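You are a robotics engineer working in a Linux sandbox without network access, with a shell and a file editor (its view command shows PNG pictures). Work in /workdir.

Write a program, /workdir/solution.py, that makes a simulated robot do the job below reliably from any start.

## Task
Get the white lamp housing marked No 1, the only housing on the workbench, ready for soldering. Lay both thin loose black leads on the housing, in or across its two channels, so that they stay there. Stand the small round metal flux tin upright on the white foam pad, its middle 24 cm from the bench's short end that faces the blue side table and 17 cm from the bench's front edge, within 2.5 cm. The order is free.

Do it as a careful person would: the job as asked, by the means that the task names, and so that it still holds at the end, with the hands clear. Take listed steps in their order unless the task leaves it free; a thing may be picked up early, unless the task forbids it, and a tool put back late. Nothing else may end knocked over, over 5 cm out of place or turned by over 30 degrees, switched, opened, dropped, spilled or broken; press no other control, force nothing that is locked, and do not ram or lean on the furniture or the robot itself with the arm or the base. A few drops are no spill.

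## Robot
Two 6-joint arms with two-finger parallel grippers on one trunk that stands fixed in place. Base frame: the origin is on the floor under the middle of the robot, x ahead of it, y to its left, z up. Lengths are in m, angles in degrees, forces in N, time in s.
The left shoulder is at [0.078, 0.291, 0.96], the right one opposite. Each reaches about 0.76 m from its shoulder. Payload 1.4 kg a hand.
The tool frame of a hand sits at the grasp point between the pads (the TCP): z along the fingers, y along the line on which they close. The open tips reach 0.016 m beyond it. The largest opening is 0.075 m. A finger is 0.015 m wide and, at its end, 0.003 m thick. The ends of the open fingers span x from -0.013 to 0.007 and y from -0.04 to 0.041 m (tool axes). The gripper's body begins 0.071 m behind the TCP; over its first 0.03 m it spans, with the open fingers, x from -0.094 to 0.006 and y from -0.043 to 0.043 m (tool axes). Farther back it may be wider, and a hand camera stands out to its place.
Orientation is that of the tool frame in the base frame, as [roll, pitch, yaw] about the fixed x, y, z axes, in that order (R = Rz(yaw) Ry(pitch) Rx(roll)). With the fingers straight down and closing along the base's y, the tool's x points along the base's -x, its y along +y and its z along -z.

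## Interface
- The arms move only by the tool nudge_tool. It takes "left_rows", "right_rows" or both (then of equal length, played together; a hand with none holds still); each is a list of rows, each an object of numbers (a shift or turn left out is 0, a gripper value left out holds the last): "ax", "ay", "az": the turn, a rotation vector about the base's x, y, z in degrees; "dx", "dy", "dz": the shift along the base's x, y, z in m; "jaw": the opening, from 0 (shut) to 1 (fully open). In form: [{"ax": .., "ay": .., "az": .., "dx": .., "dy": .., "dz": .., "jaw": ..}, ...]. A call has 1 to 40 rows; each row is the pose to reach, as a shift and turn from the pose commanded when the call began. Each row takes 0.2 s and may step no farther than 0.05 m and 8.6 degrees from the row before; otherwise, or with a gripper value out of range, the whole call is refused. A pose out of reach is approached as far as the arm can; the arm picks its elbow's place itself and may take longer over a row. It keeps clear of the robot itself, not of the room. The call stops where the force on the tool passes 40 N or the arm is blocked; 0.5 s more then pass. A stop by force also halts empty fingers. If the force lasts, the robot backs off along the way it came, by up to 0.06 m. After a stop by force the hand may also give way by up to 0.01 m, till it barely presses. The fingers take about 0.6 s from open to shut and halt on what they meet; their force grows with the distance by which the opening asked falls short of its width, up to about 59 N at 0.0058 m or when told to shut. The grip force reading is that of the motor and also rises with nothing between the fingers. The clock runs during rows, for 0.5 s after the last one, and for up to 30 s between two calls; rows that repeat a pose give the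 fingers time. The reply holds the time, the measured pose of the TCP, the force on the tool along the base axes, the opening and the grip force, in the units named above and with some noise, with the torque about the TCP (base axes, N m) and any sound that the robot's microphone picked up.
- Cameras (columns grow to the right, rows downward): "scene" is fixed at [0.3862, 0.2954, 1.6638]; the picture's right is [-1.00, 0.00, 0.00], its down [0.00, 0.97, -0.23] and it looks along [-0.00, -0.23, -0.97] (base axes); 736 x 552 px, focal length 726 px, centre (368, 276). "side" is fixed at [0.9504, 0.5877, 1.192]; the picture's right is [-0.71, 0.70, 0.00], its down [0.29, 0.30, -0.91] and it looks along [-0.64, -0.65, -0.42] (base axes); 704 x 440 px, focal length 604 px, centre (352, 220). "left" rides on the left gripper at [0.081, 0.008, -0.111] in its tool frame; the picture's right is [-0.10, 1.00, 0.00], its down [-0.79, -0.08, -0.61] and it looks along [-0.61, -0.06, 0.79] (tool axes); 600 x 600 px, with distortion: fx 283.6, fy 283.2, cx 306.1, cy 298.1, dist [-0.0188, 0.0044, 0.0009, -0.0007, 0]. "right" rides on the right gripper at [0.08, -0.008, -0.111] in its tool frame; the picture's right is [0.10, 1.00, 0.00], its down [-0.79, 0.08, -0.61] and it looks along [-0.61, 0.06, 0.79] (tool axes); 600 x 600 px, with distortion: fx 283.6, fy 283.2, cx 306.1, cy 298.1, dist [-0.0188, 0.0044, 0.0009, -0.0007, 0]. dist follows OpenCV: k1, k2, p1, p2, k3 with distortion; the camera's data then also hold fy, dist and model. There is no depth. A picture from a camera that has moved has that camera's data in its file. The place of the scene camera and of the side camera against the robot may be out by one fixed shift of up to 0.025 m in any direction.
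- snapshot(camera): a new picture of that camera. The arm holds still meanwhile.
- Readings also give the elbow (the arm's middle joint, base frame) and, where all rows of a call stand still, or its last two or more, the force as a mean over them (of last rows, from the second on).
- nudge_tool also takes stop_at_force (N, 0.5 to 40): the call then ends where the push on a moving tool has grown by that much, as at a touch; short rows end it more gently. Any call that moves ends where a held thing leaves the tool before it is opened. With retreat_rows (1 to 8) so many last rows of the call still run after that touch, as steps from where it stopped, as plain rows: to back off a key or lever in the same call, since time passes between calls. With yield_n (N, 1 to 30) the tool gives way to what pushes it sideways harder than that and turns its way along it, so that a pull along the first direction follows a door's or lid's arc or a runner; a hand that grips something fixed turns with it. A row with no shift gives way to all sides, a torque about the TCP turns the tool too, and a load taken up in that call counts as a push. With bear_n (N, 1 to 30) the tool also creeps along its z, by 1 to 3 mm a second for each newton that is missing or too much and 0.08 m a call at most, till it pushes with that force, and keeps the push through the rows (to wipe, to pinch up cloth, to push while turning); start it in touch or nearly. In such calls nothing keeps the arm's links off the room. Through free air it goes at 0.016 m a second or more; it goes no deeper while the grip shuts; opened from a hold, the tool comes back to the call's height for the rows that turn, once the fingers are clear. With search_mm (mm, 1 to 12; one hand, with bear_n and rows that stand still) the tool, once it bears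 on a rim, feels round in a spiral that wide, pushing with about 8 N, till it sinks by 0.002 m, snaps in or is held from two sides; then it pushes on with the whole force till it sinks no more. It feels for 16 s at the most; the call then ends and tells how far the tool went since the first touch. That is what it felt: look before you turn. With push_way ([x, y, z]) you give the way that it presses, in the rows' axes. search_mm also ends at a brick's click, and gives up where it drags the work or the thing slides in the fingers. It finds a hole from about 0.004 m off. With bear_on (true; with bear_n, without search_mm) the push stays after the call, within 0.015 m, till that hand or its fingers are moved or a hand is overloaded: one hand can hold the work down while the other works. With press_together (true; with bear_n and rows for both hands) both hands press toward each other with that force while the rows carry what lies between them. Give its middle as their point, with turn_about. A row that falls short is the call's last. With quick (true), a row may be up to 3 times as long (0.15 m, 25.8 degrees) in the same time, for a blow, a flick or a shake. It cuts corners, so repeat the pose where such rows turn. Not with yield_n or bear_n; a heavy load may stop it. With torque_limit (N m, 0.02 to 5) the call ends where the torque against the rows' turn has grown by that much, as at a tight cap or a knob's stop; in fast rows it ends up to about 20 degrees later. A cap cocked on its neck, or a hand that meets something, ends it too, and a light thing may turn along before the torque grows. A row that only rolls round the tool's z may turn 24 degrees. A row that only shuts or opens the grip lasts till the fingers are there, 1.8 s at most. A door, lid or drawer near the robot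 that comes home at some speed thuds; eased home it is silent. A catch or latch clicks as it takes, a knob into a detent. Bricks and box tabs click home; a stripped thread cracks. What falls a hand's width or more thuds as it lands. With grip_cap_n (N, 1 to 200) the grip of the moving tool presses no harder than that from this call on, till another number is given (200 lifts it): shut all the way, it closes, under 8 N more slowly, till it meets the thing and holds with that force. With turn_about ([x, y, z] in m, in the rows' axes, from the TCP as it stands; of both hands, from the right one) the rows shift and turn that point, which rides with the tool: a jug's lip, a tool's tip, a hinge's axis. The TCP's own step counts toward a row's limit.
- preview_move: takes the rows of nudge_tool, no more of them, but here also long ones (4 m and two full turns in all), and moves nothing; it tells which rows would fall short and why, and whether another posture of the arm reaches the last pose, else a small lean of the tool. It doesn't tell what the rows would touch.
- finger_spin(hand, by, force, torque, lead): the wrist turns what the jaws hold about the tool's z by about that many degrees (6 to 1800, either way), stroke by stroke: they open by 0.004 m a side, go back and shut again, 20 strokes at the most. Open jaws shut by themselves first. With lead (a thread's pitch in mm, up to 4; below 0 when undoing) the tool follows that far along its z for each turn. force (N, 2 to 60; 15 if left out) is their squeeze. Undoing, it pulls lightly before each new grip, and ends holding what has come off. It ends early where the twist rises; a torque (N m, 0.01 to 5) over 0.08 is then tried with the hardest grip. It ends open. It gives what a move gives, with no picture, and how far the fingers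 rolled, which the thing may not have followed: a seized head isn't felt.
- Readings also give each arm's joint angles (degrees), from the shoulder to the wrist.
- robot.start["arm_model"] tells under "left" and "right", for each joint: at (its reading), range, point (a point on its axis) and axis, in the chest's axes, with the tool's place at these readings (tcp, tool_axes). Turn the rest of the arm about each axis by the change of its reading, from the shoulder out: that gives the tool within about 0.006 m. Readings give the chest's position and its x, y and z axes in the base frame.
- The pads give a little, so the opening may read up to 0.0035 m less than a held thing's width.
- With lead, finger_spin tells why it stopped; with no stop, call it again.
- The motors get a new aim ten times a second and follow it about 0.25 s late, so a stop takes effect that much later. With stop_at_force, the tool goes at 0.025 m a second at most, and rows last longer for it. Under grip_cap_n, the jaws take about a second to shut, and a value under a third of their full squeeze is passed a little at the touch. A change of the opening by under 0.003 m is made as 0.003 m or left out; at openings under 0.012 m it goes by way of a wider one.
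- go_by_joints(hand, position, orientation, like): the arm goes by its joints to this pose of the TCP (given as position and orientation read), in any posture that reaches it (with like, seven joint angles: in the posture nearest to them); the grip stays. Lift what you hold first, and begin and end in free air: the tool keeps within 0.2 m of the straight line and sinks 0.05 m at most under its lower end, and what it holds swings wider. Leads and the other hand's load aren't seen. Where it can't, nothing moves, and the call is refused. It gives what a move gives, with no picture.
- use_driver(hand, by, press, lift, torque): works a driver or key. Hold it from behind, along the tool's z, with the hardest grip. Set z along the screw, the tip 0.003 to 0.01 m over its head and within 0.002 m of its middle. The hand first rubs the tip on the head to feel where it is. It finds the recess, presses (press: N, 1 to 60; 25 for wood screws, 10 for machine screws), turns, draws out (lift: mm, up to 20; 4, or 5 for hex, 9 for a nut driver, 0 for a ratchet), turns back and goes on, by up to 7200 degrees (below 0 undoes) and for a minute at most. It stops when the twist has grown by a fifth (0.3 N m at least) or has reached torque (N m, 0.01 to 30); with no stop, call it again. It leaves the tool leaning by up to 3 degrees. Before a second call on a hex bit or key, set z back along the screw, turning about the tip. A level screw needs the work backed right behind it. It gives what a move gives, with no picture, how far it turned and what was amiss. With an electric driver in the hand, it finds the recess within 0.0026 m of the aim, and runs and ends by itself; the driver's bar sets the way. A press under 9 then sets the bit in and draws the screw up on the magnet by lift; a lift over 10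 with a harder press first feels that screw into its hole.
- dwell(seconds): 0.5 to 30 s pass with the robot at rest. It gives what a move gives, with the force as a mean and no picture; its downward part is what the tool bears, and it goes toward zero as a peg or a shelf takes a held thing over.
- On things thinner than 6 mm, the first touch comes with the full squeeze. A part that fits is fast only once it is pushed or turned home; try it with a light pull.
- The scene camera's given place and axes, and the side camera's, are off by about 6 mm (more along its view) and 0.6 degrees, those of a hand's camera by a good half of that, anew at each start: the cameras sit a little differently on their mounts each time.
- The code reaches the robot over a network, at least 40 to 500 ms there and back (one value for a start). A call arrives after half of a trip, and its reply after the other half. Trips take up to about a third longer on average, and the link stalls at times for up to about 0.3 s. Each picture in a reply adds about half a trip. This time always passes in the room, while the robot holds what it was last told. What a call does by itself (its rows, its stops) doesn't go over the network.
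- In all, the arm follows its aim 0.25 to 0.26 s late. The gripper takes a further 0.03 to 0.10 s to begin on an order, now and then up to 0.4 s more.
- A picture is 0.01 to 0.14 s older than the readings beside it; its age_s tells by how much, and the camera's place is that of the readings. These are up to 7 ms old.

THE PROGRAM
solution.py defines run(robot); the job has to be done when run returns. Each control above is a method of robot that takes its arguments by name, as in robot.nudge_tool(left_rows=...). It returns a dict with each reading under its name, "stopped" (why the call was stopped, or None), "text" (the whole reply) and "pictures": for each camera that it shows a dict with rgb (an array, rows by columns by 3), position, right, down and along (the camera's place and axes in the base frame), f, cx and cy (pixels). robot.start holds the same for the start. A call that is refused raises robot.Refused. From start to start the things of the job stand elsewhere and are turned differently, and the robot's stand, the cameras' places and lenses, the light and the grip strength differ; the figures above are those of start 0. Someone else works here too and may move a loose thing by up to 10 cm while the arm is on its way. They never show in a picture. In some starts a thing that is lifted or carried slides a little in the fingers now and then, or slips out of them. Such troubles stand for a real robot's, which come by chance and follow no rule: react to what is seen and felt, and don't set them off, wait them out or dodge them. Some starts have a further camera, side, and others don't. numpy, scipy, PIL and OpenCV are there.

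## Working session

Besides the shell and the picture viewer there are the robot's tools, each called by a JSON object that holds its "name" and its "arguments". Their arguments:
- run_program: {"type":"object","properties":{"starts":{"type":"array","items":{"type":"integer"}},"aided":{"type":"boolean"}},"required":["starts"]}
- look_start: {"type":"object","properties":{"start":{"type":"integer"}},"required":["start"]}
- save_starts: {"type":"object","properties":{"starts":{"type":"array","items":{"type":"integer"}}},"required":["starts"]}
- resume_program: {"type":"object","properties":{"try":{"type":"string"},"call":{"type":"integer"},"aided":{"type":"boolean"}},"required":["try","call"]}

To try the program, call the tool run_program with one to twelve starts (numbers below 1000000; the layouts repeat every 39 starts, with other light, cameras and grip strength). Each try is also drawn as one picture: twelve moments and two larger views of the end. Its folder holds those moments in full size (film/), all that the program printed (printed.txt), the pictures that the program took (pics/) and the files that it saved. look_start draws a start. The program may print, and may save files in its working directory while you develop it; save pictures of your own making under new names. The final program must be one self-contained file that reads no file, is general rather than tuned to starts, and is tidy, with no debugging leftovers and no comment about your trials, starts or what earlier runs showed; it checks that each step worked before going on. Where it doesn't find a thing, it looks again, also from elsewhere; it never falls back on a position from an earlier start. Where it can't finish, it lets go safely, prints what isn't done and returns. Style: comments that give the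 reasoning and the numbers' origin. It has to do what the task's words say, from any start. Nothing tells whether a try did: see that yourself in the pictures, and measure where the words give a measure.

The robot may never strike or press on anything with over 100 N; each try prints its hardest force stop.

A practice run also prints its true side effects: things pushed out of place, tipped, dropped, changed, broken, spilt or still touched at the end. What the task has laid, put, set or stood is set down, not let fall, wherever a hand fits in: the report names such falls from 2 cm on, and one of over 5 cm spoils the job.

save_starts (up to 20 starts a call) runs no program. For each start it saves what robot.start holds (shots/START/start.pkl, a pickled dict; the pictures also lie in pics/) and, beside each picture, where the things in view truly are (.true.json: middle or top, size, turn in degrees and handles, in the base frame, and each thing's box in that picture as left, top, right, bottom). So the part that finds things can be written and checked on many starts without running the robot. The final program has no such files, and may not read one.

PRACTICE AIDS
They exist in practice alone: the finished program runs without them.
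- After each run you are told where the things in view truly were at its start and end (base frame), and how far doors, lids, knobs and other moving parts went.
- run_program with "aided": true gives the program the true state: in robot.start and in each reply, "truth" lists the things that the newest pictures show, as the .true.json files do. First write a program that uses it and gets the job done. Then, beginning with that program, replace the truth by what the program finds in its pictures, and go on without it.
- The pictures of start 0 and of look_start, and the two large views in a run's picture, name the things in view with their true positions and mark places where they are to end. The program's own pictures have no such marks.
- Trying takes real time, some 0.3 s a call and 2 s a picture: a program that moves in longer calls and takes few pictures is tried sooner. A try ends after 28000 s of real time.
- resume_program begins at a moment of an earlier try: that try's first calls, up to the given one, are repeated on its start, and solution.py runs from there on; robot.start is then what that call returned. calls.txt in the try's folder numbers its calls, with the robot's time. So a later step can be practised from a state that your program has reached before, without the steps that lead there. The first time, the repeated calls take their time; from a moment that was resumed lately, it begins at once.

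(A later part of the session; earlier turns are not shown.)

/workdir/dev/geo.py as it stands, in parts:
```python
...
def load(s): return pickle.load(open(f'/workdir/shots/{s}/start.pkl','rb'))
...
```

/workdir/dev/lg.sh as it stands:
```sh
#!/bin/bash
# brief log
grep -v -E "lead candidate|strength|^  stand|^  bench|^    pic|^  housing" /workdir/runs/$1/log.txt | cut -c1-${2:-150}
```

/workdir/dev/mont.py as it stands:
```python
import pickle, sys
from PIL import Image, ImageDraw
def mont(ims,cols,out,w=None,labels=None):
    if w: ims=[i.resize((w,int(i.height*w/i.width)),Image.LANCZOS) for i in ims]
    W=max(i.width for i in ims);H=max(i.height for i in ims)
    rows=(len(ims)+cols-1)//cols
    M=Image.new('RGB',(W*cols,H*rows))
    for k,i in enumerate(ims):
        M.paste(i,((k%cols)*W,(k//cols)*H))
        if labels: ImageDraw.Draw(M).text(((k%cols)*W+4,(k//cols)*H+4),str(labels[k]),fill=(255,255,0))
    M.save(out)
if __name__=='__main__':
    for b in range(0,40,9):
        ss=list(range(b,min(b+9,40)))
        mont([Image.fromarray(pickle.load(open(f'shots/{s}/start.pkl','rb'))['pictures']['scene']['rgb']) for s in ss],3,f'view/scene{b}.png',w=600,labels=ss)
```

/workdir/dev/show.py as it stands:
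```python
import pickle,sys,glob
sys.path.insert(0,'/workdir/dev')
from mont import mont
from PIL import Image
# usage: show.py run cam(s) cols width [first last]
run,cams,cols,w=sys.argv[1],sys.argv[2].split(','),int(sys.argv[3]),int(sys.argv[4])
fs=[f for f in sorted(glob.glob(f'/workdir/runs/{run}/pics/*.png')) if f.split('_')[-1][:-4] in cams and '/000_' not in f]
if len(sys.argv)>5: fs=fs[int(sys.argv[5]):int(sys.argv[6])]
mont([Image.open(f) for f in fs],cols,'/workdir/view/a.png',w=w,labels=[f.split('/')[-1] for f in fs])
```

View /workdir/runs/011_start7/film.png

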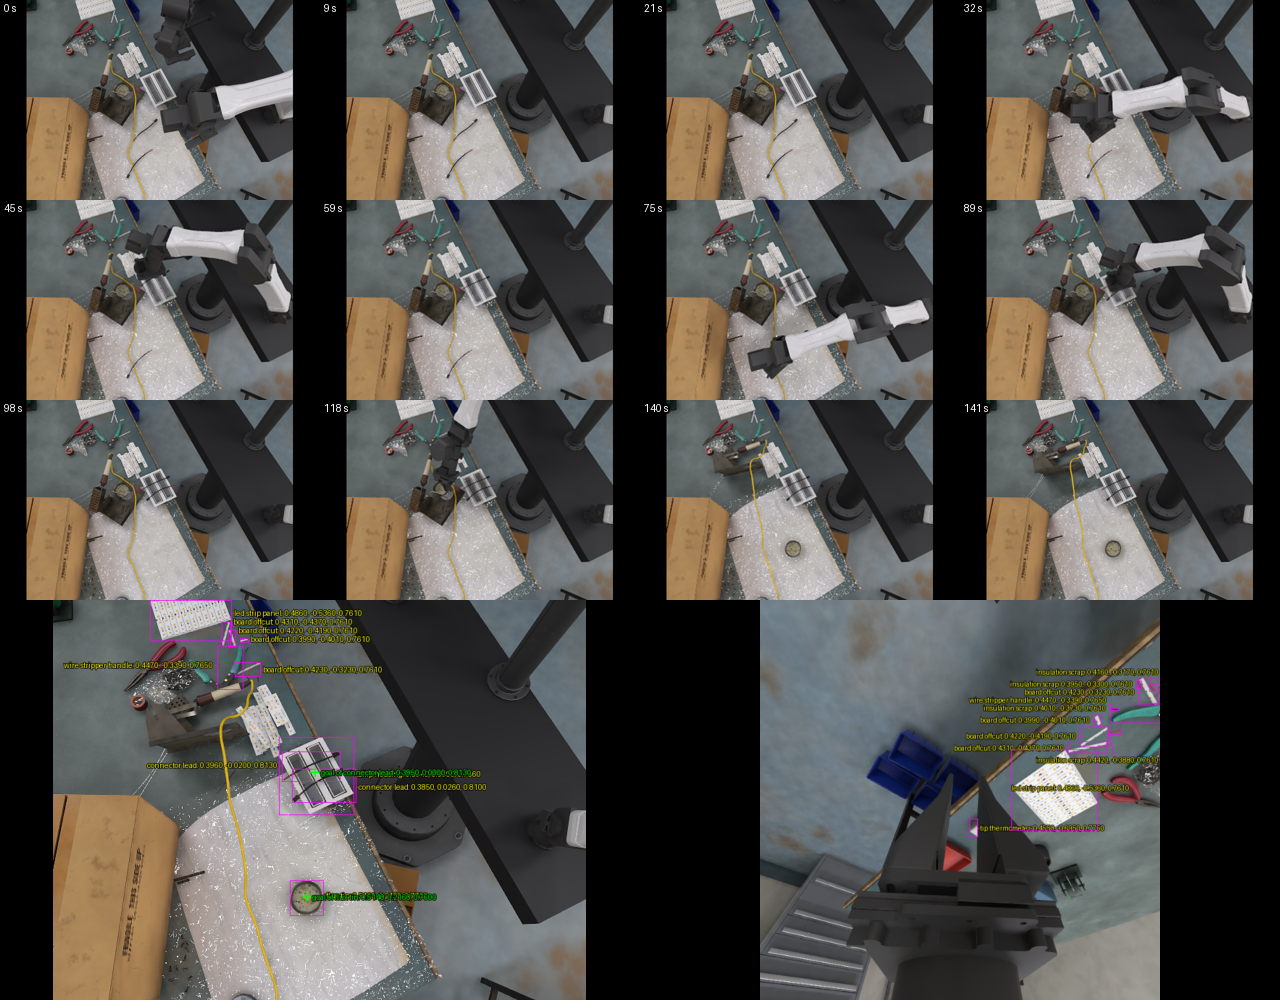

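```bash
cd /workdir; cat > dev/calls.py <<'E'
import pickle,sys,numpy as np
def calls(run):
    f=open(f'/workdir/runs/{run}/calls.pkl','rb'); out=[]
    while True:
        try: out.append(pickle.load(f))
        except EOFError: return out
if __name__=='__main__':
    np.set_printoptions(precision=3,suppress=True,linewidth=200)
    c=calls(sys.argv[1]); h=sys.argv[2]
    for i in range(int(sys.argv[3]),min(int(sys.argv[4])+1,len(c))):
        n,kw,r=c[i]
        if n=='snapshot': continue
        rows=kw.get(h+'_rows',[])
        print(i,len(rows),'t',r['time_s'],r[h+'_position'],r[h+'_joint angles'],r[h+'_force'],r[h+'_wrist_torque'],(r['stopped'] or '')[:30])
E
python3 dev/calls.py 011_start7 right 66 76; python3 dev/calls.py 011_start30 right 64 73;  python3 dev/calls.py 011_start28 left 33 35; python3 dev/calls.py 011_start17 left 30 56; python3 -c "
import sys; sys.path.insert(0,'dev')
from calls import calls
c=calls('011_start30'); print(c[0][2]['arm_model']['right']); print(c[73][2]['text'])"
```

```text
66 3 t 119.1 [0.4988, -0.0555, 0.8309] [26.2, 31.9, 0.0, 111.9, -12.1, 78.5, -10.7] [3.6, 2.9, -2.7] [0.02, -0.06, -0.07] 
68 26 t 125.5 [0.4857, 0.2324, 0.8033] [52.9, 81.8, 0.0, 22.1, 28.4, 98.3, 7.1] [-3.7, -6.0, 0.8] [0.07, 0.01, 0.01] 
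69 1 t 126.4 [0.4866, 0.2336, 0.7957] [53.0, 80.6, 0.0, 26.9, 23.8, 98.6, 6.7] [3.6, 4.7, 2.5] [-0.17, -0.05, -0.01] 
70 1 t 127.3 [0.4886, 0.2324, 0.7947] [52.8, 81.7, 0.0, 24.8, 25.0, 98.5, 6.5] [1.1, 0.6, 3.5] [-0.11, -0.03, -0.02] 
71 1 t 128.2 [0.4887, 0.2347, 0.7939] [53.1, 82.9, 0.0, 22.7, 25.6, 99.1, 6.5] [-0.3, -0.6, 3.8] [-0.15, -0.06, 0.02] 
72 1 t 129.1 [0.4909, 0.2347, 0.7912] [52.9, 83.6, 0.0, 22.1, 25.3, 99.0, 6.4] [-4.4, -5.3, 5.7] [-0.09, -0.14, -0.08] 
73 1 t 130.1 [0.4912, 0.236, 0.7915] [53.0, 83.6, 0.0, 22.2, 24.7, 99.3, 6.1] [-4.6, -7.8, 3.4] [0.04, -0.12, 0.05] 
74 1 t 131.1 [0.4918, 0.2365, 0.79] [53.0, 83.8, 0.0, 22.4, 24.1, 99.3, 6.0] [-1.0, 0.5, 1.2] [0.04, -0.04, 0.0] 
75 4 t 132.6 [0.488, 0.2302, 0.8253] [52.9, 82.7, 0.0, 15.6, 33.7, 99.1, 6.0] [-2.4, -1.7, 1.8] [0.08, -0.08, 0.0] 
76 34 t 140.2 [0.2183, -0.5549, 0.9903] [-56.7, 18.3, 0.0, 81.5, 82.8, 91.1, -5.7] [2.7, -3.2, 1.7] [-0.04, 0.01, -0.04] 
64 3 t 111.8 [0.5359, -0.0999, 0.8378] [18.6, 34.5, 0.0, 104.0, -3.6, 72.7, -15.9] [1.1, 0.3, -1.4] [0.01, -0.08, -0.07] 
66 23 t 117.3 [0.5311, 0.1868, 0.8159] [46.6, 78.2, 0.0, 26.2, 28.2, 93.5, 2.9] [6.4, 6.2, -2.1] [-0.01, 0.09, 0.01] 
67 1 t 118.1 [0.5339, 0.1896, 0.8104] [46.7, 78.8, 0.0, 27.0, 25.9, 93.9, 2.7] [8.4, 9.2, 1.1] [-0.25, 0.14, -0.03] 
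68 1 t 118.8 [0.5362, 0.1883, 0.8096] [46.5, 78.4, 0.0, 28.0, 24.9, 93.8, 2.4] [1.6, 2.1, 2.7] [-0.17, 0.06, -0.16] 
69 1 t 119.6 [0.5368, 0.1889, 0.8099] [46.5, 77.7, 0.0, 29.8, 23.2, 93.9, 2.3] [7.6, 8.0, 2.6] [-0.26, 0.14, -0.06] 
70 1 t 120.4 [0.5367, 0.1891, 0.8117] [46.6, 77.3, 0.0, 30.4, 23.0, 94.0, 2.3] [-1.3, -1.0, -0.1] [-0.07, 0.0, -0.02] 
71 1 t 121.4 [0.5369, 0.1899, 0.8123] [46.6, 77.4, 0.0, 30.0, 23.0, 94.0, 2.4] [3.3, 2.8, 0.7] [-0.09, 0.05, 0.02] 
72 4 t 122.8 [0.5368, 0.1897, 0.8593] [46.6, 75.4, 0.0, 23.8, 30.4, 94.0, 2.4] [-6.6, -8.2, -0.3] [0.08, -0.06, -0.02] 
73 33 t 124.0 [0.5248, 0.1782, 0.8287] [46.6, 76.7, 0.0, 25.1, 33.4, 94.0, 2.4] [-2.7, -3.0, -2.9] [-0.03, 0.06, 0.03] stopped in row 2 (right hand):
33 22 t 67.2 [0.5853, 0.1375, 0.8029] [21.5, 74.6, 0.0, 26.4, 67.7, 116.2, 54.4] [4.3, -3.1, -3.8] [0.04, 0.05, 0.01] stopped in row 22 (left hand):
34 1 t 68.0 [0.5845, 0.1373, 0.7986] [21.6, 75.0, 0.0, 26.6, 67.4, 116.2, 54.4] [-1.7, 0.0, -3.1] [0.03, 0.05, -0.04] 
35 2 t 68.9 [0.5684, 0.1428, 0.7954] [21.6, 74.7, 0.0, 27.5, 70.7, 116.0, 54.3] [0.1, -0.6, -1.0] [0.0, 0.06, -0.04] stopped in row 2 (left hand): 
30 1 t 50.5 [0.431, -0.0402, 0.8328] [42.8, 54.0, 0.0, 58.5, 54.6, 100.3, 38.3] [0.1, -1.1, 0.7] [0.03, 0.03, 0.0] 
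31 4 t 51.9 [0.4327, -0.0414, 0.8855] [42.8, 52.7, 0.0, 49.0, 64.7, 100.2, 38.2] [2.4, -1.5, -1.3] [-0.02, 0.0, 0.03] 
32 24 t 57.2 [0.2231, 0.5455, 1.0147] [-55.7, 15.2, 0.0, 79.4, 85.3, 90.3, -3.6] [2.5, 1.4, 0.4] [0.02, 0.02, 0.04] 
34 24 t 67.3 [0.6131, 0.1512, 0.8351] [8.7, 74.5, 0.0, 21.6, 68.4, 54.7, -65.4] [-10.8, 1.5, -0.6] [0.04, -0.01, 0.01] 
36 1 t 68.5 [0.5914, 0.1547, 0.8027] [8.7, 75.0, 0.0, 27.2, 68.4, 54.7, -65.3] [12.5, -2.5, -1.2] [0.04, 0.09, 0.03] stopped in row 1 (left hand): 
37 2 t 69.5 [0.5674, 0.1575, 0.8062] [8.7, 75.0, 0.0, 26.2, 75.1, 54.7, -64.8] [11.5, -1.5, -2.6] [-0.07, 0.01, -0.07] 
38 24 t 74.9 [0.2179, 0.5463, 1.0234] [-56.6, 15.0, 0.0, 77.6, 87.2, 90.1, -4.2] [2.6, 3.5, 1.3] [0.05, -0.03, -0.02] 
40 25 t 84.4 [0.6092, 0.1545, 0.8487] [8.5, 70.7, 0.0, 26.0, 67.7, 55.0, -65.5] [-11.6, 1.0, -0.8] [0.02, -0.07, 0.02] 
42 1 t 85.3 [0.6105, 0.1544, 0.8509] [8.5, 70.8, 0.0, 25.4, 67.8, 55.0, -65.5] [-10.5, 1.5, 0.2] [0.01, -0.07, 0.07] 
43 3 t 86.9 [0.5979, 0.1554, 0.8896] [8.6, 66.3, 0.0, 25.4, 72.6, 54.9, -64.9] [-8.8, 1.9, -3.5] [0.02, -0.05, -0.03] 
44 25 t 92.5 [0.2212, 0.546, 1.0229] [-55.9, 15.1, 0.0, 77.5, 87.0, 90.5, -3.8] [3.2, 3.4, 0.6] [0.02, -0.03, -0.03] 
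46 25 t 101.0 [0.6171, 0.1513, 0.8562] [8.7, 71.0, 0.0, 24.0, 67.0, 55.1, -65.2] [-8.2, 0.4, 0.5] [0.07, -0.05, 0.03] 
48 1 t 101.9 [0.6023, 0.1536, 0.8331] [8.7, 71.9, 0.0, 26.8, 67.9, 55.1, -65.2] [-29.7, 3.2, -4.1] [0.04, -0.08, 0.04] 
49 2 t 102.9 [0.5996, 0.1536, 0.8889] [8.7, 66.7, 0.0, 24.8, 72.3, 55.0, -64.2] [-10.5, 0.5, -1.8] [-0.01, -0.11, -0.03] 
50 25 t 108.5 [0.2072, 0.5484, 0.9861] [-60.7, 15.7, 0.0, 85.8, 81.1, 86.1, -5.4] [2.9, 6.7, 2.7] [-0.03, 0.01, -0.05] 
52 25 t 118.7 [0.6101, 0.1835, 0.8311] [6.3, 75.0, 0.0, 20.5, 71.6, 57.6, -65.2] [-9.5, 8.6, 13.0] [0.13, 0.15, 0.17] 
54 1 t 119.8 [0.5785, 0.1903, 0.7904] [6.1, 76.2, 0.0, 26.5, 73.2, 58.1, -65.5] [-14.2, 1.6, -4.1] [0.09, 0.07, 0.01] stopped in row 1 (left hand): 
55 4 t 120.8 [0.5711, 0.1915, 0.7805] [6.0, 77.8, 0.0, 25.6, 74.7, 58.0, -65.5] [0.4, 0.2, 1.1] [0.11, -0.05, -0.01] stopped in row 3 (left hand): 
{'at': [32.87, 18.81, 0.0, 89.12, 71.59, 89.55, 32.9], 'range': [[-148.0, 173.0], [-88.0, 118.0], [0.0, 0.0], [2.0, 175.0], [-88.0, 88.0], [2.0, 178.0], [-118.0, 118.0]], 'point': [[0.06, -0.3, -0.0409], [0.0768, -0.2891, 0.0], [0.0768, -0.2891, 0.0], [0.1483, -0.2429, 0.2499], [0.3596, -0.1064, 0.2315], [0.3933, -0.0846, 0.1579], [0.3602, -0.1057, 0.1223]], 'axis': [[0.0, 0.0, 1.0], [-0.5428, 0.8399, 0.0], [0.0, 0.0, 0.0], [-0.5428, 0.8399, 0.0], [-0.5428, 0.8399, 0.0], [-0.8398, -0.5428, -0.0082], [0.0027, 0.0111, -0.9999]], 'slides': [False, False, False, False, False, False, False], 'tcp': [0.3165, -0.1042, -0.0089], 'tool_axes': [[-1.0, 0.0004, -0.0027], [0.0003, 0.9999, 0.0111], [0.0027, 0.0111, -0.9999]]}
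time_s: 124.0
left_position: [0.2231, 0.5455, 1.0152]
left_orientation: [-180.0, 0.7, -128.0]
left_force: [1.3, 0.4, 0.2]
left_wrist_torque: [0.02, 0.01, -0.03]
left_opening: 0.0154
left_grasp_force: 0.1
left_joint angles: [-55.8, 14.6, 0.0, 79.8, 84.9, 89.9, -3.8]
left_elbow: [0.1088, 0.3721, 1.2149]
right_position: [0.5248, 0.1782, 0.8287]
right_orientation: [-178.4, 44.9, -136.7]
right_force: [-2.7, -3.0, -2.9]
right_wrist_torque: [-0.03, 0.06, 0.03]
right_opening: 0.0207
right_grasp_force: 0.2
right_joint angles: [46.6, 76.7, 0.0, 25.1, 33.4, 94.0, 2.4]
right_elbow: [0.25, -0.0991, 1.021]
right joints allow a turn about the tool's z of: [110.0, -120.0]
chest position: [-0.0001, 0.0001, 0.9601]
chest axes: [[1.0, 0.0, 0.0], [0.0, 1.0, 0.0], [0.0, 0.0, 1.0]]
stops so far: 1, the hardest at 40 N
stopped in row 2 (right hand): the force on the tool passed its limit at 40 N (the readings are from after the stop); the commanded pose is now the measured one
```

```bash
cd /workdir; python3 - <<'E'
import sys,glob,os; sys.path.insert(0,'dev')
from calls import calls
import re
for d in sorted(glob.glob('runs/011_*')):
    c=calls(os.path.basename(d))
    for i,(n,kw,r) in enumerate(c):
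        ls=[l for l in r['text'].splitlines() if not re.match(r'(time_s|left_|right_|chest|left joints|right joints|stops so far)',l)]
        if ls and n=='nudge_tool':
            h='left' if 'left_rows' in kw else 'right'
            print(d[9:],i,len(kw[h+'_rows']),r[h+'_joint angles'][3],[l[:190] for l in ls], [k for k in r if not k.startswith(('left','right','chest')) and k not in('text','time_s','stopped','pictures')])
E
```

```text
start17 36 1 27.2 ['stopped in row 1 (left hand): the force on the tool passed its limit at 40 N (the readings are from after the stop); the commanded pose is now the measured one'] ['stops so far', 'stopped in row 1 (left hand)']
start17 54 1 26.5 ['stopped in row 1 (left hand): the force on the tool passed its limit at 40 N (the readings are from after the stop); the commanded pose is now the measured one'] ['stops so far', 'stopped in row 1 (left hand)']
start17 55 4 25.6 ['stopped in row 3 (left hand): the force on the tool passed its limit at 40 N (the readings are from after the stop); the commanded pose is now the measured one'] ['stops so far', 'stopped in row 3 (left hand)']
start21 69 23 14.4 ['right hand out of reach, approached as far as the arm can: row 20 (row 20: the arm is stretched; short by 0.014 m and 0.0 degrees)'] []
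start21 73 4 19.8 ['right hand out of reach, approached as far as the arm can: row 2 (row 2: the arm is stretched; short by 0.011 m and 0.0 degrees)'] []
start24 64 19 15.5 ['right hand out of reach, approached as far as the arm can: row 18 (row 18: the arm is stretched; short by 0.008 m and 0.0 degrees)'] []
start28 33 22 26.4 ['stopped in row 22 (left hand): the force on the tool passed its limit at 40 N (the readings are from after the stop); the commanded pose is now the measured one'] ['stops so far', 'stopped in row 22 (left hand)']
start28 35 2 27.5 ["left hand out of reach, approached as far as the arm can: row 2 (row 2: the arm can't take that pose from this posture; short by 0.012 m and 0.0 degrees)", 'stopped in row 2 (left hand): the force on the tool passed its limit at 40 N (the readings are from after the stop); the commanded pose is now the measured one'] ['stops so far', 'stopped in row 2 (left hand)']
start30 73 33 25.1 ['stopped in row 2 (right hand): the force on the tool passed its limit at 40 N (the readings are from after the stop); the commanded pose is now the measured one'] ['stops so far', 'stopped in row 2 (right hand)']
```

```bash
cd /workdir; dev/lg.sh 011_start21 | sed -n '/tin plan/,$p' | head -50; echo; dev/lg.sh 011_start1 | sed -n '/tin plan/,$p'
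```

```text
tin plan 3.273 right 1 (42, 49) [0.5582 0.1553 0.785] (42, 49)
 travel right to [0.5476 -0.1024 0.845] at 0.908
      #59 t108 r [0.5451 -0.102 0.8449] aim [-0.002 0.001 -0.01] F [-1. -0. 3.] op 0.0206 
  tin fit [0.5834 -0.1027 0.8021 0. -0.2314 -2.2497] 0.7394
      #61 t110 r [0.5629 -0.0812 0.8139] aim [0.003 0.002 -0.003] F [-4. -2. 1.] op 0.0206 
  tin fit [0.5814 -0.1027 0.8029 0. -0.9044 -1.9854] 0.7205
      #63 t111 r [0.5623 -0.0813 0.7907] aim [-0.005 -0.001 -0.009] F [2. -0. 3.] op 0.0206 
  at depth [-0.0001 0. -0.0012]
  gripped 0.0046
      #66 t114 r [0.5621 -0.0817 0.8079] aim [0.004 0.003 0.011] F [-2. -1. -4.] op 0.0046 
      #67 t115 r [0.5465 -0.0951 0.8179] aim [0.001 -0.001 0.008] F [8. 3. -3.] op 0.0046 
 travel right to [0.5458 0.1914 0.8079] at 0.872
      #69 t120 r [0.5399 0.1851 0.8538] aim [0.006 0.009 -0.039] F [1. -0. 0.] op 0.0042 
      #70 t121 r [0.538 0.1801 0.8633] aim [0.004 0.005 -0.007] F [-2. -0. -1.] op 0.0042 
      #71 t122 r [0.5346 0.1759 0.8748] aim [0.003 0.004 -0.011] F [5. 7. -2.] op 0.0042 
      #73 t124 r [0.5308 0.173 0.9332] aim [-0.004 -0.005 0.003] F [4. 4. -1.] op 0.0213 
 travel right to [0.221 -0.5419 0.9987] at 0.8
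      #74 t130 r [0.22 -0.5389 0.9954] aim [-0.002 0. 0.006] F [1. -2. 1.] op 0.0213 
  tin candidate [0.544 0.1379] 0.6604 0.9998
survey housing [0.4358 -0.0563 0.811 90.9298] tin [0.544 0.1379 0.785] goal [0.5582 0.1553] loose () laid ([0.4378 -0.0432], [0.4438 -0.0829])
tin plan 0.0016 left -1 (-120, 19) [0.5582 0.1553 0.785] (-120, 19)
 travel left to [0.5239 0.1611 0.835] at 0.8
      #76 t143 l [0.5254 0.1614 0.8386] aim [-0. -0.004 -0.008] F [-4. 2. -1.] op 0.0206 
  tin fit [0.5459 0.1438 0.7828 0. -0.4996 0.9101] 0.7035
      #78 t145 l [0.5207 0.1569 0.7991] aim [-0.004 0.001 -0.011] F [2. 2. 2.] op 0.0206 
  tin fit [0.5458 0.1436 0.7839 0. 1.1191 -0.4378] 0.6892
      #80 t147 l [0.5205 0.1574 0.7753] aim [-0.004 0.001 -0.01] F [0. 0. 1.] op 0.0206 
  at depth [-0.0002 -0.001 0.0013]
  gripped 0.0042
      #83 t150 l [0.5193 0.1566 0.7917] aim [0.006 -0. 0.012] F [1. -0. -3.] op 0.0038 
      #84 t151 l [0.5267 0.1734 0.8067] aim [0.001 0.002 -0.006] F [-8. 0. -1.] op 0.0038 
 travel left to [0.5348 0.1755 0.7989] at 0.8
      #86 t152 l [0.5335 0.1743 0.7958] aim [-0.002 0.005 -0.006] F [-1. -1. 0.] op 0.0038 
      #87 t153 l [0.5305 0.173 0.7877] aim [0. 0.003 -0.006] F [-13. 2. 0.] op 0.0038 
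      #88 t154 l [0.5327 0.1711 0.7849] aim [-0.003 0.003 -0.008] F [4. -1. 1.] op 0.0038 
      #89 t155 l [0.5323 0.1715 0.7813] aim [-0.003 0.003 -0.01] F [1. -0. 2.] op 0.0038 
      #90 t155 l [0.5323 0.1704 0.7806] aim [-0.003 0.004 -0.014] F [-5. 2. 5.] op 0.0038 
      #91 t156 l [0.5328 0.1712 0.7806] aim [-0.004 0.003 -0.019] F [0. -0. 4.] op 0.0038 
      #92 t157 l [0.5324 0.1709 0.7819] aim [0. 0. -0.001] F [4. -2. -0.] op 0.0038 
      #94 t160 l [0.5323 0.1707 0.8283] aim [0.002 0. 0.008] F [-2. 1. -2.] op 0.021 
 travel left to [0.2212 0.5419 0.9987] at 0.8
      #95 t166 l [0.2224 0.5402 1.0038] aim [-0.005 -0.001 -0.003] F [2. 4. 3.] op 0.021 
  tin candidate [0.5504 0.1471] 0.6365 0.9994
survey housing [0.4358 -0.0563 0.811 90.8778] tin [0.5504 0.1471 0.785] goal [0.5582 0.1553] loose () laid ([0.4378 -0.0432], [0.4438 -0.083])

tin plan 2.305 right 1 (36, 46) [0.5567 0.1591 0.785] (36, 46)
 travel right to [0.5511 -0.0959 0.845] at 0.908
      #58 t114 r [0.5475 -0.0946 0.8413] aim [-0.001 -0. -0.006] F [0. 0. 2.] op 0.0208 
  tin fit [0.5809 -0.1044 0.7937 0. 0.0643 1.1658] 0.7315
      #60 t116 r [0.5628 -0.0812 0.8076] aim [0.002 0.002 -0.004] F [-7. -4. 2.] op 0.0208 
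  tin fit [0.5774 -0.1069 0.795 0. 0.9252 1.2039] 0.7307
      #62 t118 r [0.5602 -0.0834 0.7842] aim [-0.005 -0. -0.009] F [1. -0. 3.] op 0.0208 
  at depth [0.0001 -0.0001 -0.0015]
  gripped 0.0041
      #65 t121 r [0.5606 -0.0822 0.8041] aim [0.004 0.002 0.009] F [0. 1. -2.] op 0.0041 
      #66 t122 r [0.5434 -0.093 0.8129] aim [0.001 -0.002 0.009] F [-1. 0. -2.] op 0.0041 
 travel right to [0.5394 0.1876 0.7997] at 0.872
      #68 t128 r [0.5363 0.1882 0.7963] aim [-0. -0.001 -0.009] F [1. 1. 1.] op 0.0041 
      #69 t129 r [0.5318 0.1851 0.7828] aim [0.004 0.006 0.016] F [5. 4. -1.] op 0.0041 
      #70 t130 r [0.5342 0.1872 0.7823] aim [0.002 0.004 0.011] F [4. 4. 1.] op 0.0041 
      #71 t131 r [0.5393 0.1909 0.7807] aim [-0.004 -0.007 -0.012] F [-4. -4. 4.] op 0.0041 
      #72 t132 r [0.5383 0.1924 0.7808] aim [-0.006 -0.005 -0.017] F [3. 1. 4.] op 0.0041 
      #73 t133 r [0.5405 0.1907 0.7804] aim [-0.005 -0.007 -0.021] F [-3. -2. 5.] op 0.0041 
      #74 t134 r [0.5414 0.1916 0.7823] aim [-0.001 -0.001 -0.002] F [4. 4. 1.] op 0.0041 
      #76 t137 r [0.5355 0.1833 0.8106] aim [0.005 0.007 0.024] F [4. 5. -2.] op 0.0211 
 travel right to [0.2214 -0.5421 0.9987] at 0.848
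      #77 t144 r [0.2136 -0.5507 0.9703] aim [0.005 0.012 0.031] F [2. -2. 2.] op 0.0211 
  tin candidate [0.5546 0.1582] 0.6616 0.971
survey housing [0.4374 -0.0547 0.811 91.7157] tin [0.5546 0.1582 0.785] goal [0.5567 0.1591] loose () laid ([0.4315 -0.0389], [0.4394 -0.0767])
```

View /workdir/runs/011_start1/film.png

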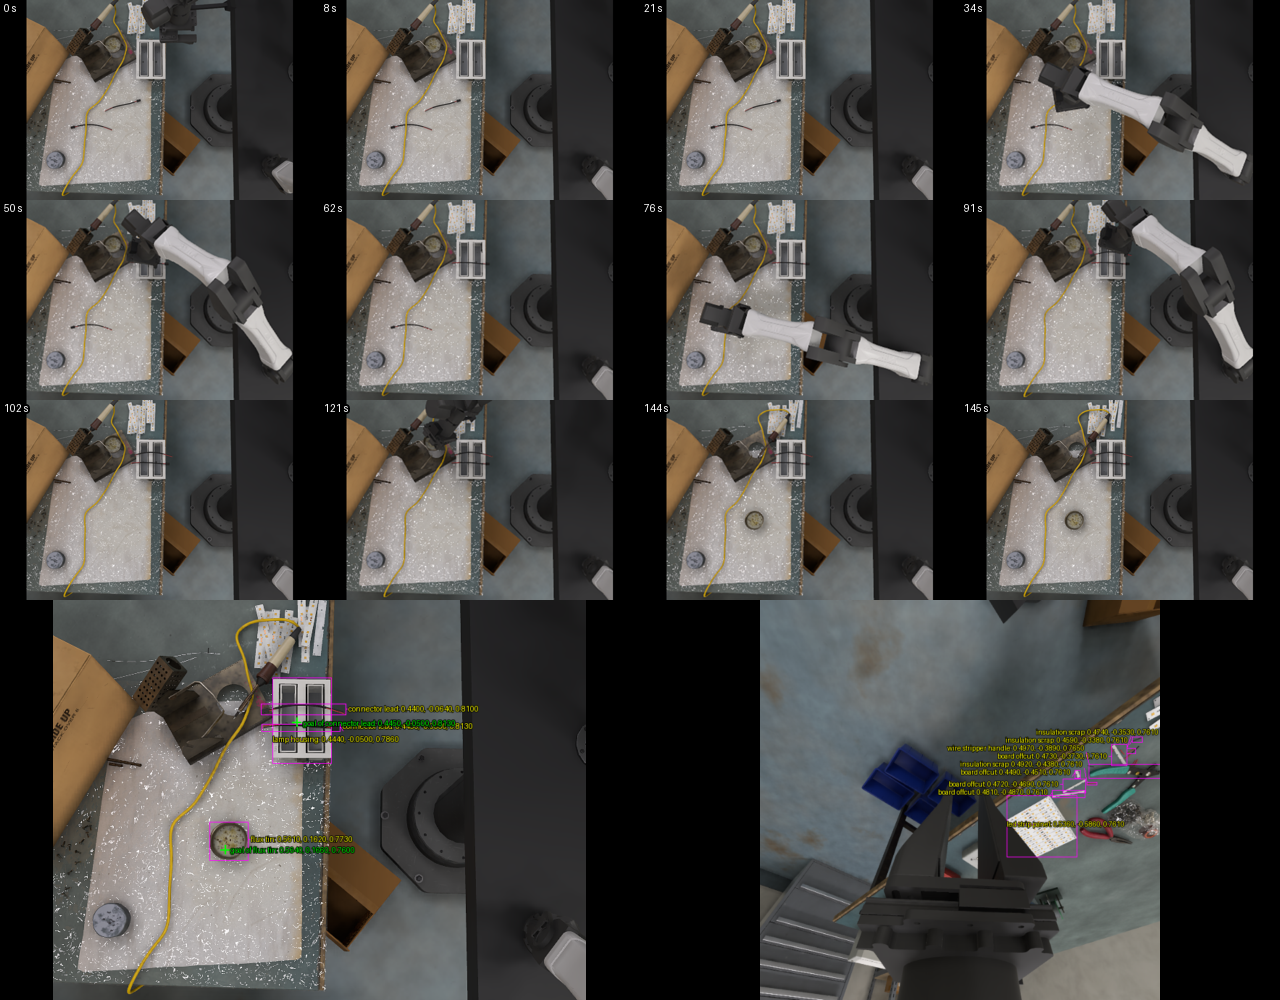

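```bash
cd /workdir; ls dev; python3 - <<'E'
import sys,glob,os; sys.path.insert(0,'dev')
from calls import calls
import numpy as np
R=[]
for d in sorted(glob.glob('runs/011_*')):
    c=calls(os.path.basename(d)); prev=c[0][2]
    for i,(n,kw,r) in enumerate(c):
        if n=='nudge_tool':
            h='left' if 'left_rows' in kw else 'right'
            jaw=len(kw[h+'_rows'])==1 and 'dx' not in kw[h+'_rows'][0]
            R.append((prev[h+'_joint angles'][3],r[h+'_joint angles'][3],np.linalg.norm(r[h+'_force']),jaw,np.linalg.norm(np.subtract(r[h+'_position'],prev[h+'_position']))))
        prev=r
R=np.array(R,float)
for lo,hi in zip([0,20,25,30,35,40,45,50,60,80],[20,25,30,35,40,45,50,60,80,180]):
    m=(R[:,1]>=lo)&(R[:,1]<hi); j=(R[:,0]>=lo)&(R[:,0]<hi)&(R[:,3]>0)
    print(lo,hi,m.sum(),'F mean %.1f max %.1f'%(R[m,2].mean(),R[m,2].max()),'jaw-only moves',np.round(np.sort(R[j,4])[::-1][:5]*1000,1))
E
```

```text
ba.pkl
ba.py
build.py
cal.pkl
calls.py
dense.py
exphead.py
exphead2.py
geo.py
grip.py
kin.py
lg.sh
lib.py
mont.py
orth.py
search.py
sfm.py
shifts.pkl
show.py
stand.py
stand2.py
stand3.py
summ.py
tinfit0.py
tracks.pkl
zoom.pyTraceback (most recent call last):
  File "<stdin>", line 11, in <module>
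KeyError: 'left_joint angles'
```

```bash
cd /workdir; python3 - <<'E'
import sys,glob,os; sys.path.insert(0,'dev')
from calls import calls
import numpy as np
R=[]
for d in sorted(glob.glob('runs/011_*')):
    c=calls(os.path.basename(d)); prev=c[0][2]
    for i,(n,kw,r) in enumerate(c):
        if n=='nudge_tool':
            h='left' if 'left_rows' in kw else 'right'
            jaw=len(kw[h+'_rows'])==1 and 'dx' not in kw[h+'_rows'][0]
            R.append((prev[h+'_joint angles'][3],r[h+'_joint angles'][3],np.linalg.norm(r[h+'_force']),jaw,np.linalg.norm(np.subtract(r[h+'_position'],prev[h+'_position']))))
            prev=r
R=np.array(R,float)
for lo,hi in zip([0,20,25,30,35,40,45,50,60,80],[20,25,30,35,40,45,50,60,80,180]):
    m=(R[:,1]>=lo)&(R[:,1]<hi); j=(R[:,0]>=lo)&(R[:,0]<hi)&(R[:,3]>0)
    print(lo,hi,m.sum(),'F mean %.1f max %.1f'%(R[m,2].mean(),R[m,2].max()),'jaw-only moves',np.round(np.sort(R[j,4])[::-1][:5]*1000,1))
print(c[3][2].keys())
E
```

```text
0 20 33 F mean 3.3 max 7.0 jaw-only moves [10.9  4.9  3.7]
20 25 28 F mean 7.5 max 18.3 jaw-only moves [52.  39.2 27.5 12.7  5.1]
25 30 50 F mean 8.5 max 30.2 jaw-only moves [4.4 3.8 2.6 1.3 1. ]
30 35 35 F mean 7.0 max 15.0 jaw-only moves [2.1 1.  0.8 0.6]
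35 40 34 F mean 8.5 max 14.2 jaw-only moves [6.1 3.7 1.8]
40 45 56 F mean 7.5 max 15.3 jaw-only moves [3.1 2.2 1.3 1.  0.7]
45 50 46 F mean 6.1 max 14.2 jaw-only moves [4.4 4.3 0.5 0.4]
50 60 122 F mean 5.7 max 14.0 jaw-only moves [7.6 5.8 2.9 2.7 2.1]
60 80 226 F mean 4.6 max 12.7 jaw-only moves [8.3 6.  5.8 5.8 5.4]
80 180 93 F mean 4.2 max 10.8 jaw-only moves [6.  5.7 4.7 3.3 2.6]
dict_keys(['stopped', 'text', 'taken', 'pictures'])
```

```bash
cd /workdir; python3 - <<'E'
import glob,re
import numpy as np
st=[];fc=[];tn=[]
for d in sorted(glob.glob('runs/01[01]_*')):
    L=open(d+'/log.txt').read().splitlines()
    for i,l in enumerate(L):
        if l.startswith('  stand'): st.append(float(l.split()[-1]))
        if l.startswith('  lead candidate'):
            c=float(l.split()[2]); 
            if L[i+1].startswith('    strength'): w=L[i+1].split(); fc.append((c,float(w[1]),float(w[3]),d[9:],l.split('[')[1]))
        if l.startswith('  tin candidate'): w=l.split(); tn.append(round(float(w[-1])+float(w[-2]),2))
print('stand',sorted(st)[:8]); print('tin',sorted(tn)[:12])
for f in sorted(set(fc))[:14]: print(f)
print(sorted(f[2] for f in fc)[:8],sorted(f[2] for f in fc)[-8:], sorted(f[1] for f in fc)[:8])
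E
grep -h "  bench" runs/011_*/log.txt; dev/lg.sh 011_start17 | grep -A1 -E "track|lead plan" | grep -v "^--" | sed -n 8,40p | cut -c1-120
```

```text
stand [0.8602, 0.9599, 1.296, 1.299, 1.302, 1.302, 1.312, 1.314]
tin [1.11, 1.11, 1.11, 1.13, 1.14, 1.15, 1.15, 1.15, 1.16, 1.17, 1.36, 1.37]
(0.7764, 0.7291, 0.094, 'start21', '0.4458 -0.0823]')
(0.7883, 0.7382, 0.094, 'start21', '0.4458 -0.0823]')
(0.7887, 0.7397, 0.094, 'start21', '0.4459 -0.0824]')
(0.8356, 0.7686, 0.108, 'start2', '0.4805 -0.1159]')
(0.8623, 0.7859, 0.108, 'start2', '0.4805 -0.1158]')
(0.8674, 0.7839, 0.1, 'start1', '0.4394 -0.0767]')
(0.8677, 0.7874, 0.1, 'start1', '0.4395 -0.0767]')
(0.8808, 0.8584, 0.1, 'start15', '0.4954 0.0247]')
(0.889, 0.8862, 0.09802, 'start15', '0.4953 0.0246]')
(0.8891, 0.8755, 0.1, 'start15', '0.4953 0.0246]')
(0.8911, 0.8818, 0.09825, 'start15', '0.4874 0.0267]')
(0.896, 0.754, 0.1323, 'start24', '0.4674 -0.025]')
(0.9005, 0.7524, 0.1323, 'start24', '0.4655 -0.0251]')
(0.9077, 0.7507, 0.1323, 'start24', '0.4655 -0.0251]')
[0.094, 0.094, 0.094, 0.09802, 0.09825, 0.1, 0.1, 0.1] [0.1436, 0.1438, 0.1441, 0.1451, 0.1452, 0.1462, 0.1462, 0.1539] [0.7291, 0.7382, 0.7397, 0.7507, 0.7524, 0.754, 0.7686, 0.7839]
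  bench [0.7117 1. 1.] 0.3589 -0.25 0.7772
  bench [0.5206 1. 1.] 0.5406 -0.25 1.1
  bench [0.8682 1. 1.] 0.6515 0.25 1.075
  bench [0.528 1. 0.3238] 0.3548 0.75 0.6124
  bench [0.6793 1. 1.] 0.3912 -1 0.854
  bench [0.495 0.6643 1.] 0.4193 0 0.8651
  bench [0.8014 0.9317 1.] 0.4696 -0.25 1.311
  bench [0.8684 1. 1.] 0.3805 -0.75 1.143
  bench [0.758 1. 1.] 0.3732 -0.25 1.286
  bench [0.4828 1. 1.] 0.5246 0 0.8721
  bench [0.8584 0.5674 1.] 0.2833 0 1.545
  bench [0.4999 0.8134 1.] 0.5695 -0.75 0.9684
 travel left to [0.6134 0.1488 0.8219] at 0.8
  track -0.018 -10 seen 1 cover 0
SETBACK the lead isn't where it was
lead plan 1.353 left [0.6136 0.1503 0.762] (-79, 38) 0.026
 travel left to [0.6132 0.1503 0.8219] at 0.8
  track -0.018 10 seen 1 cover 0.1843
SETBACK the lead isn't where it was
lead plan 1.354 left [0.6139 0.1488 0.762] (-79, 38) 0.026
 travel left to [0.6134 0.1488 0.8219] at 0.8
  track -0.018 10 seen 0.9961 cover 0.00478
SETBACK the lead isn't where it was
lead plan 1.353 left [0.6136 0.1503 0.762] (-79, 38) 0.026
 travel left to [0.6132 0.1503 0.8219] at 0.8
  track -0.018 -10 seen 0.9932 cover 0
SETBACK the lead isn't where it was
```

```bash
cd /workdir; python3 dev/show.py 011_start17 left 4 320 6 10
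```

```text
(no output)
```

View /workdir/view/a.png

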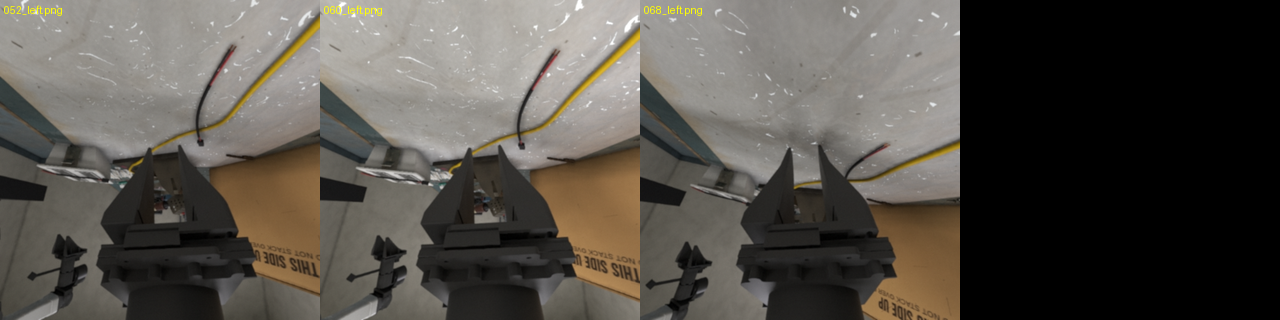

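```bash
cd /workdir; for d in runs/011_*; do echo "$(basename $d) $(grep '^shift' $d/log.txt) | $(grep '  track' $d/log.txt | awk '{printf "%s/%s ", $2,$3}')"; done | cut -c5-200; grep "^survey" runs/011_start17/log.txt | sed -n 2p; grep mount runs/011_start17/log.txt; grep "  housing" runs/011_start17/log.txt | head -3
```

```text
start1 shift [-0.016 -0.0024 0.0029] seen [0.4376 -0.0546 0.8132] | 0.0009/0 0.0015/0 0.003/0 0.0015/0 
start15 shift [-0.0084 -0.0035 0.011] seen [0.4874 0.0008 0.8093] | -0.0005/-2 -0.002/-2 0.0009/-2 0.0008/-4 
start17 shift [-0.0328 -0.0317 0.0091] seen [0.4343 -0.0614 0.8194] | -0.011/-4 -0.0013/-4 -0.018/-10 -0.018/10 -0.018/10 -0.018/-10 
start2 shift [-0.0212 0.0122 -0.0081] seen [0.4945 -0.0963 0.8045] | 0.0044/2 0.0001/4 0.0086/0 0.0029/4 
start21 shift [-0.009 0.0018 -0.0012] seen [0.4362 -0.0564 0.8137] | 0.0044/0 0.0022/0 0.0051/4 0.0008/2 
start24 shift [-0.0133 0.0032 0.01] seen [0.4855 -0.0063 0.8125] | 0.0016/-2 0.0029/0 -0.0089/2 -0.002/0 
start28 shift [0.0022 -0.0124 0.0114] seen [0.4344 -0.0687 0.822] | -0.0131/-2 0.0008/-2 
start30 shift [-0.0111 -0.0007 0.0055] seen [0.4386 -0.0482 0.8093] | 0.0016/-4 0.0015/-4 -0.0005/-2 -0.002/-2 
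start35 shift [-0.0049 -0.0246 0.0112] seen [0.485 -0.1071 0.8173] | -0.0019/2 -0.002/2 -0.0061/2 -0.0027/2 
start7 shift [-0.0104 -0.0227 0.0048] seen [0.3858 -0.007 0.8149] | 0.0023/-2 0.0015/-2 0.003/-4 0.0015/-4 
start8 shift [0.007 -0.0035 0.0032] seen [0.4895 -0.0529 0.8123] | 0.0037/-4 0.0001/-4 -0.0033/0 0.0008/0 
start9 shift [-0.0034 -0.0306 -0.0059] seen [0.4857 -0.0034 0.812] | 0.0023/2 0.0022/2 0.0009/2 0.0029/2 
survey housing [0.4343 -0.0615 0.811 91.8538] tin [0.5733 -0.1195 0.795] goal [0.5483 0.1529] loose ([0.6167 0.1369]) laid ([0.4543 -0.0521])
mount left [-0.005 0.0008 -0.003]
mount right [0.0012 -0.0036 -0.0001]
  housing [0.4671 -0.0297 0.8019 91.8901 0. 0.] 0.1787 0.523
  housing [0.441 -0.0639 0.8177 91.3331 -1.9388 -5.3152] 0.1943 0.6437
  housing [0.4673 -0.0298 0.8106 91.8956 0. 0.] 0.1839 0.5217
```

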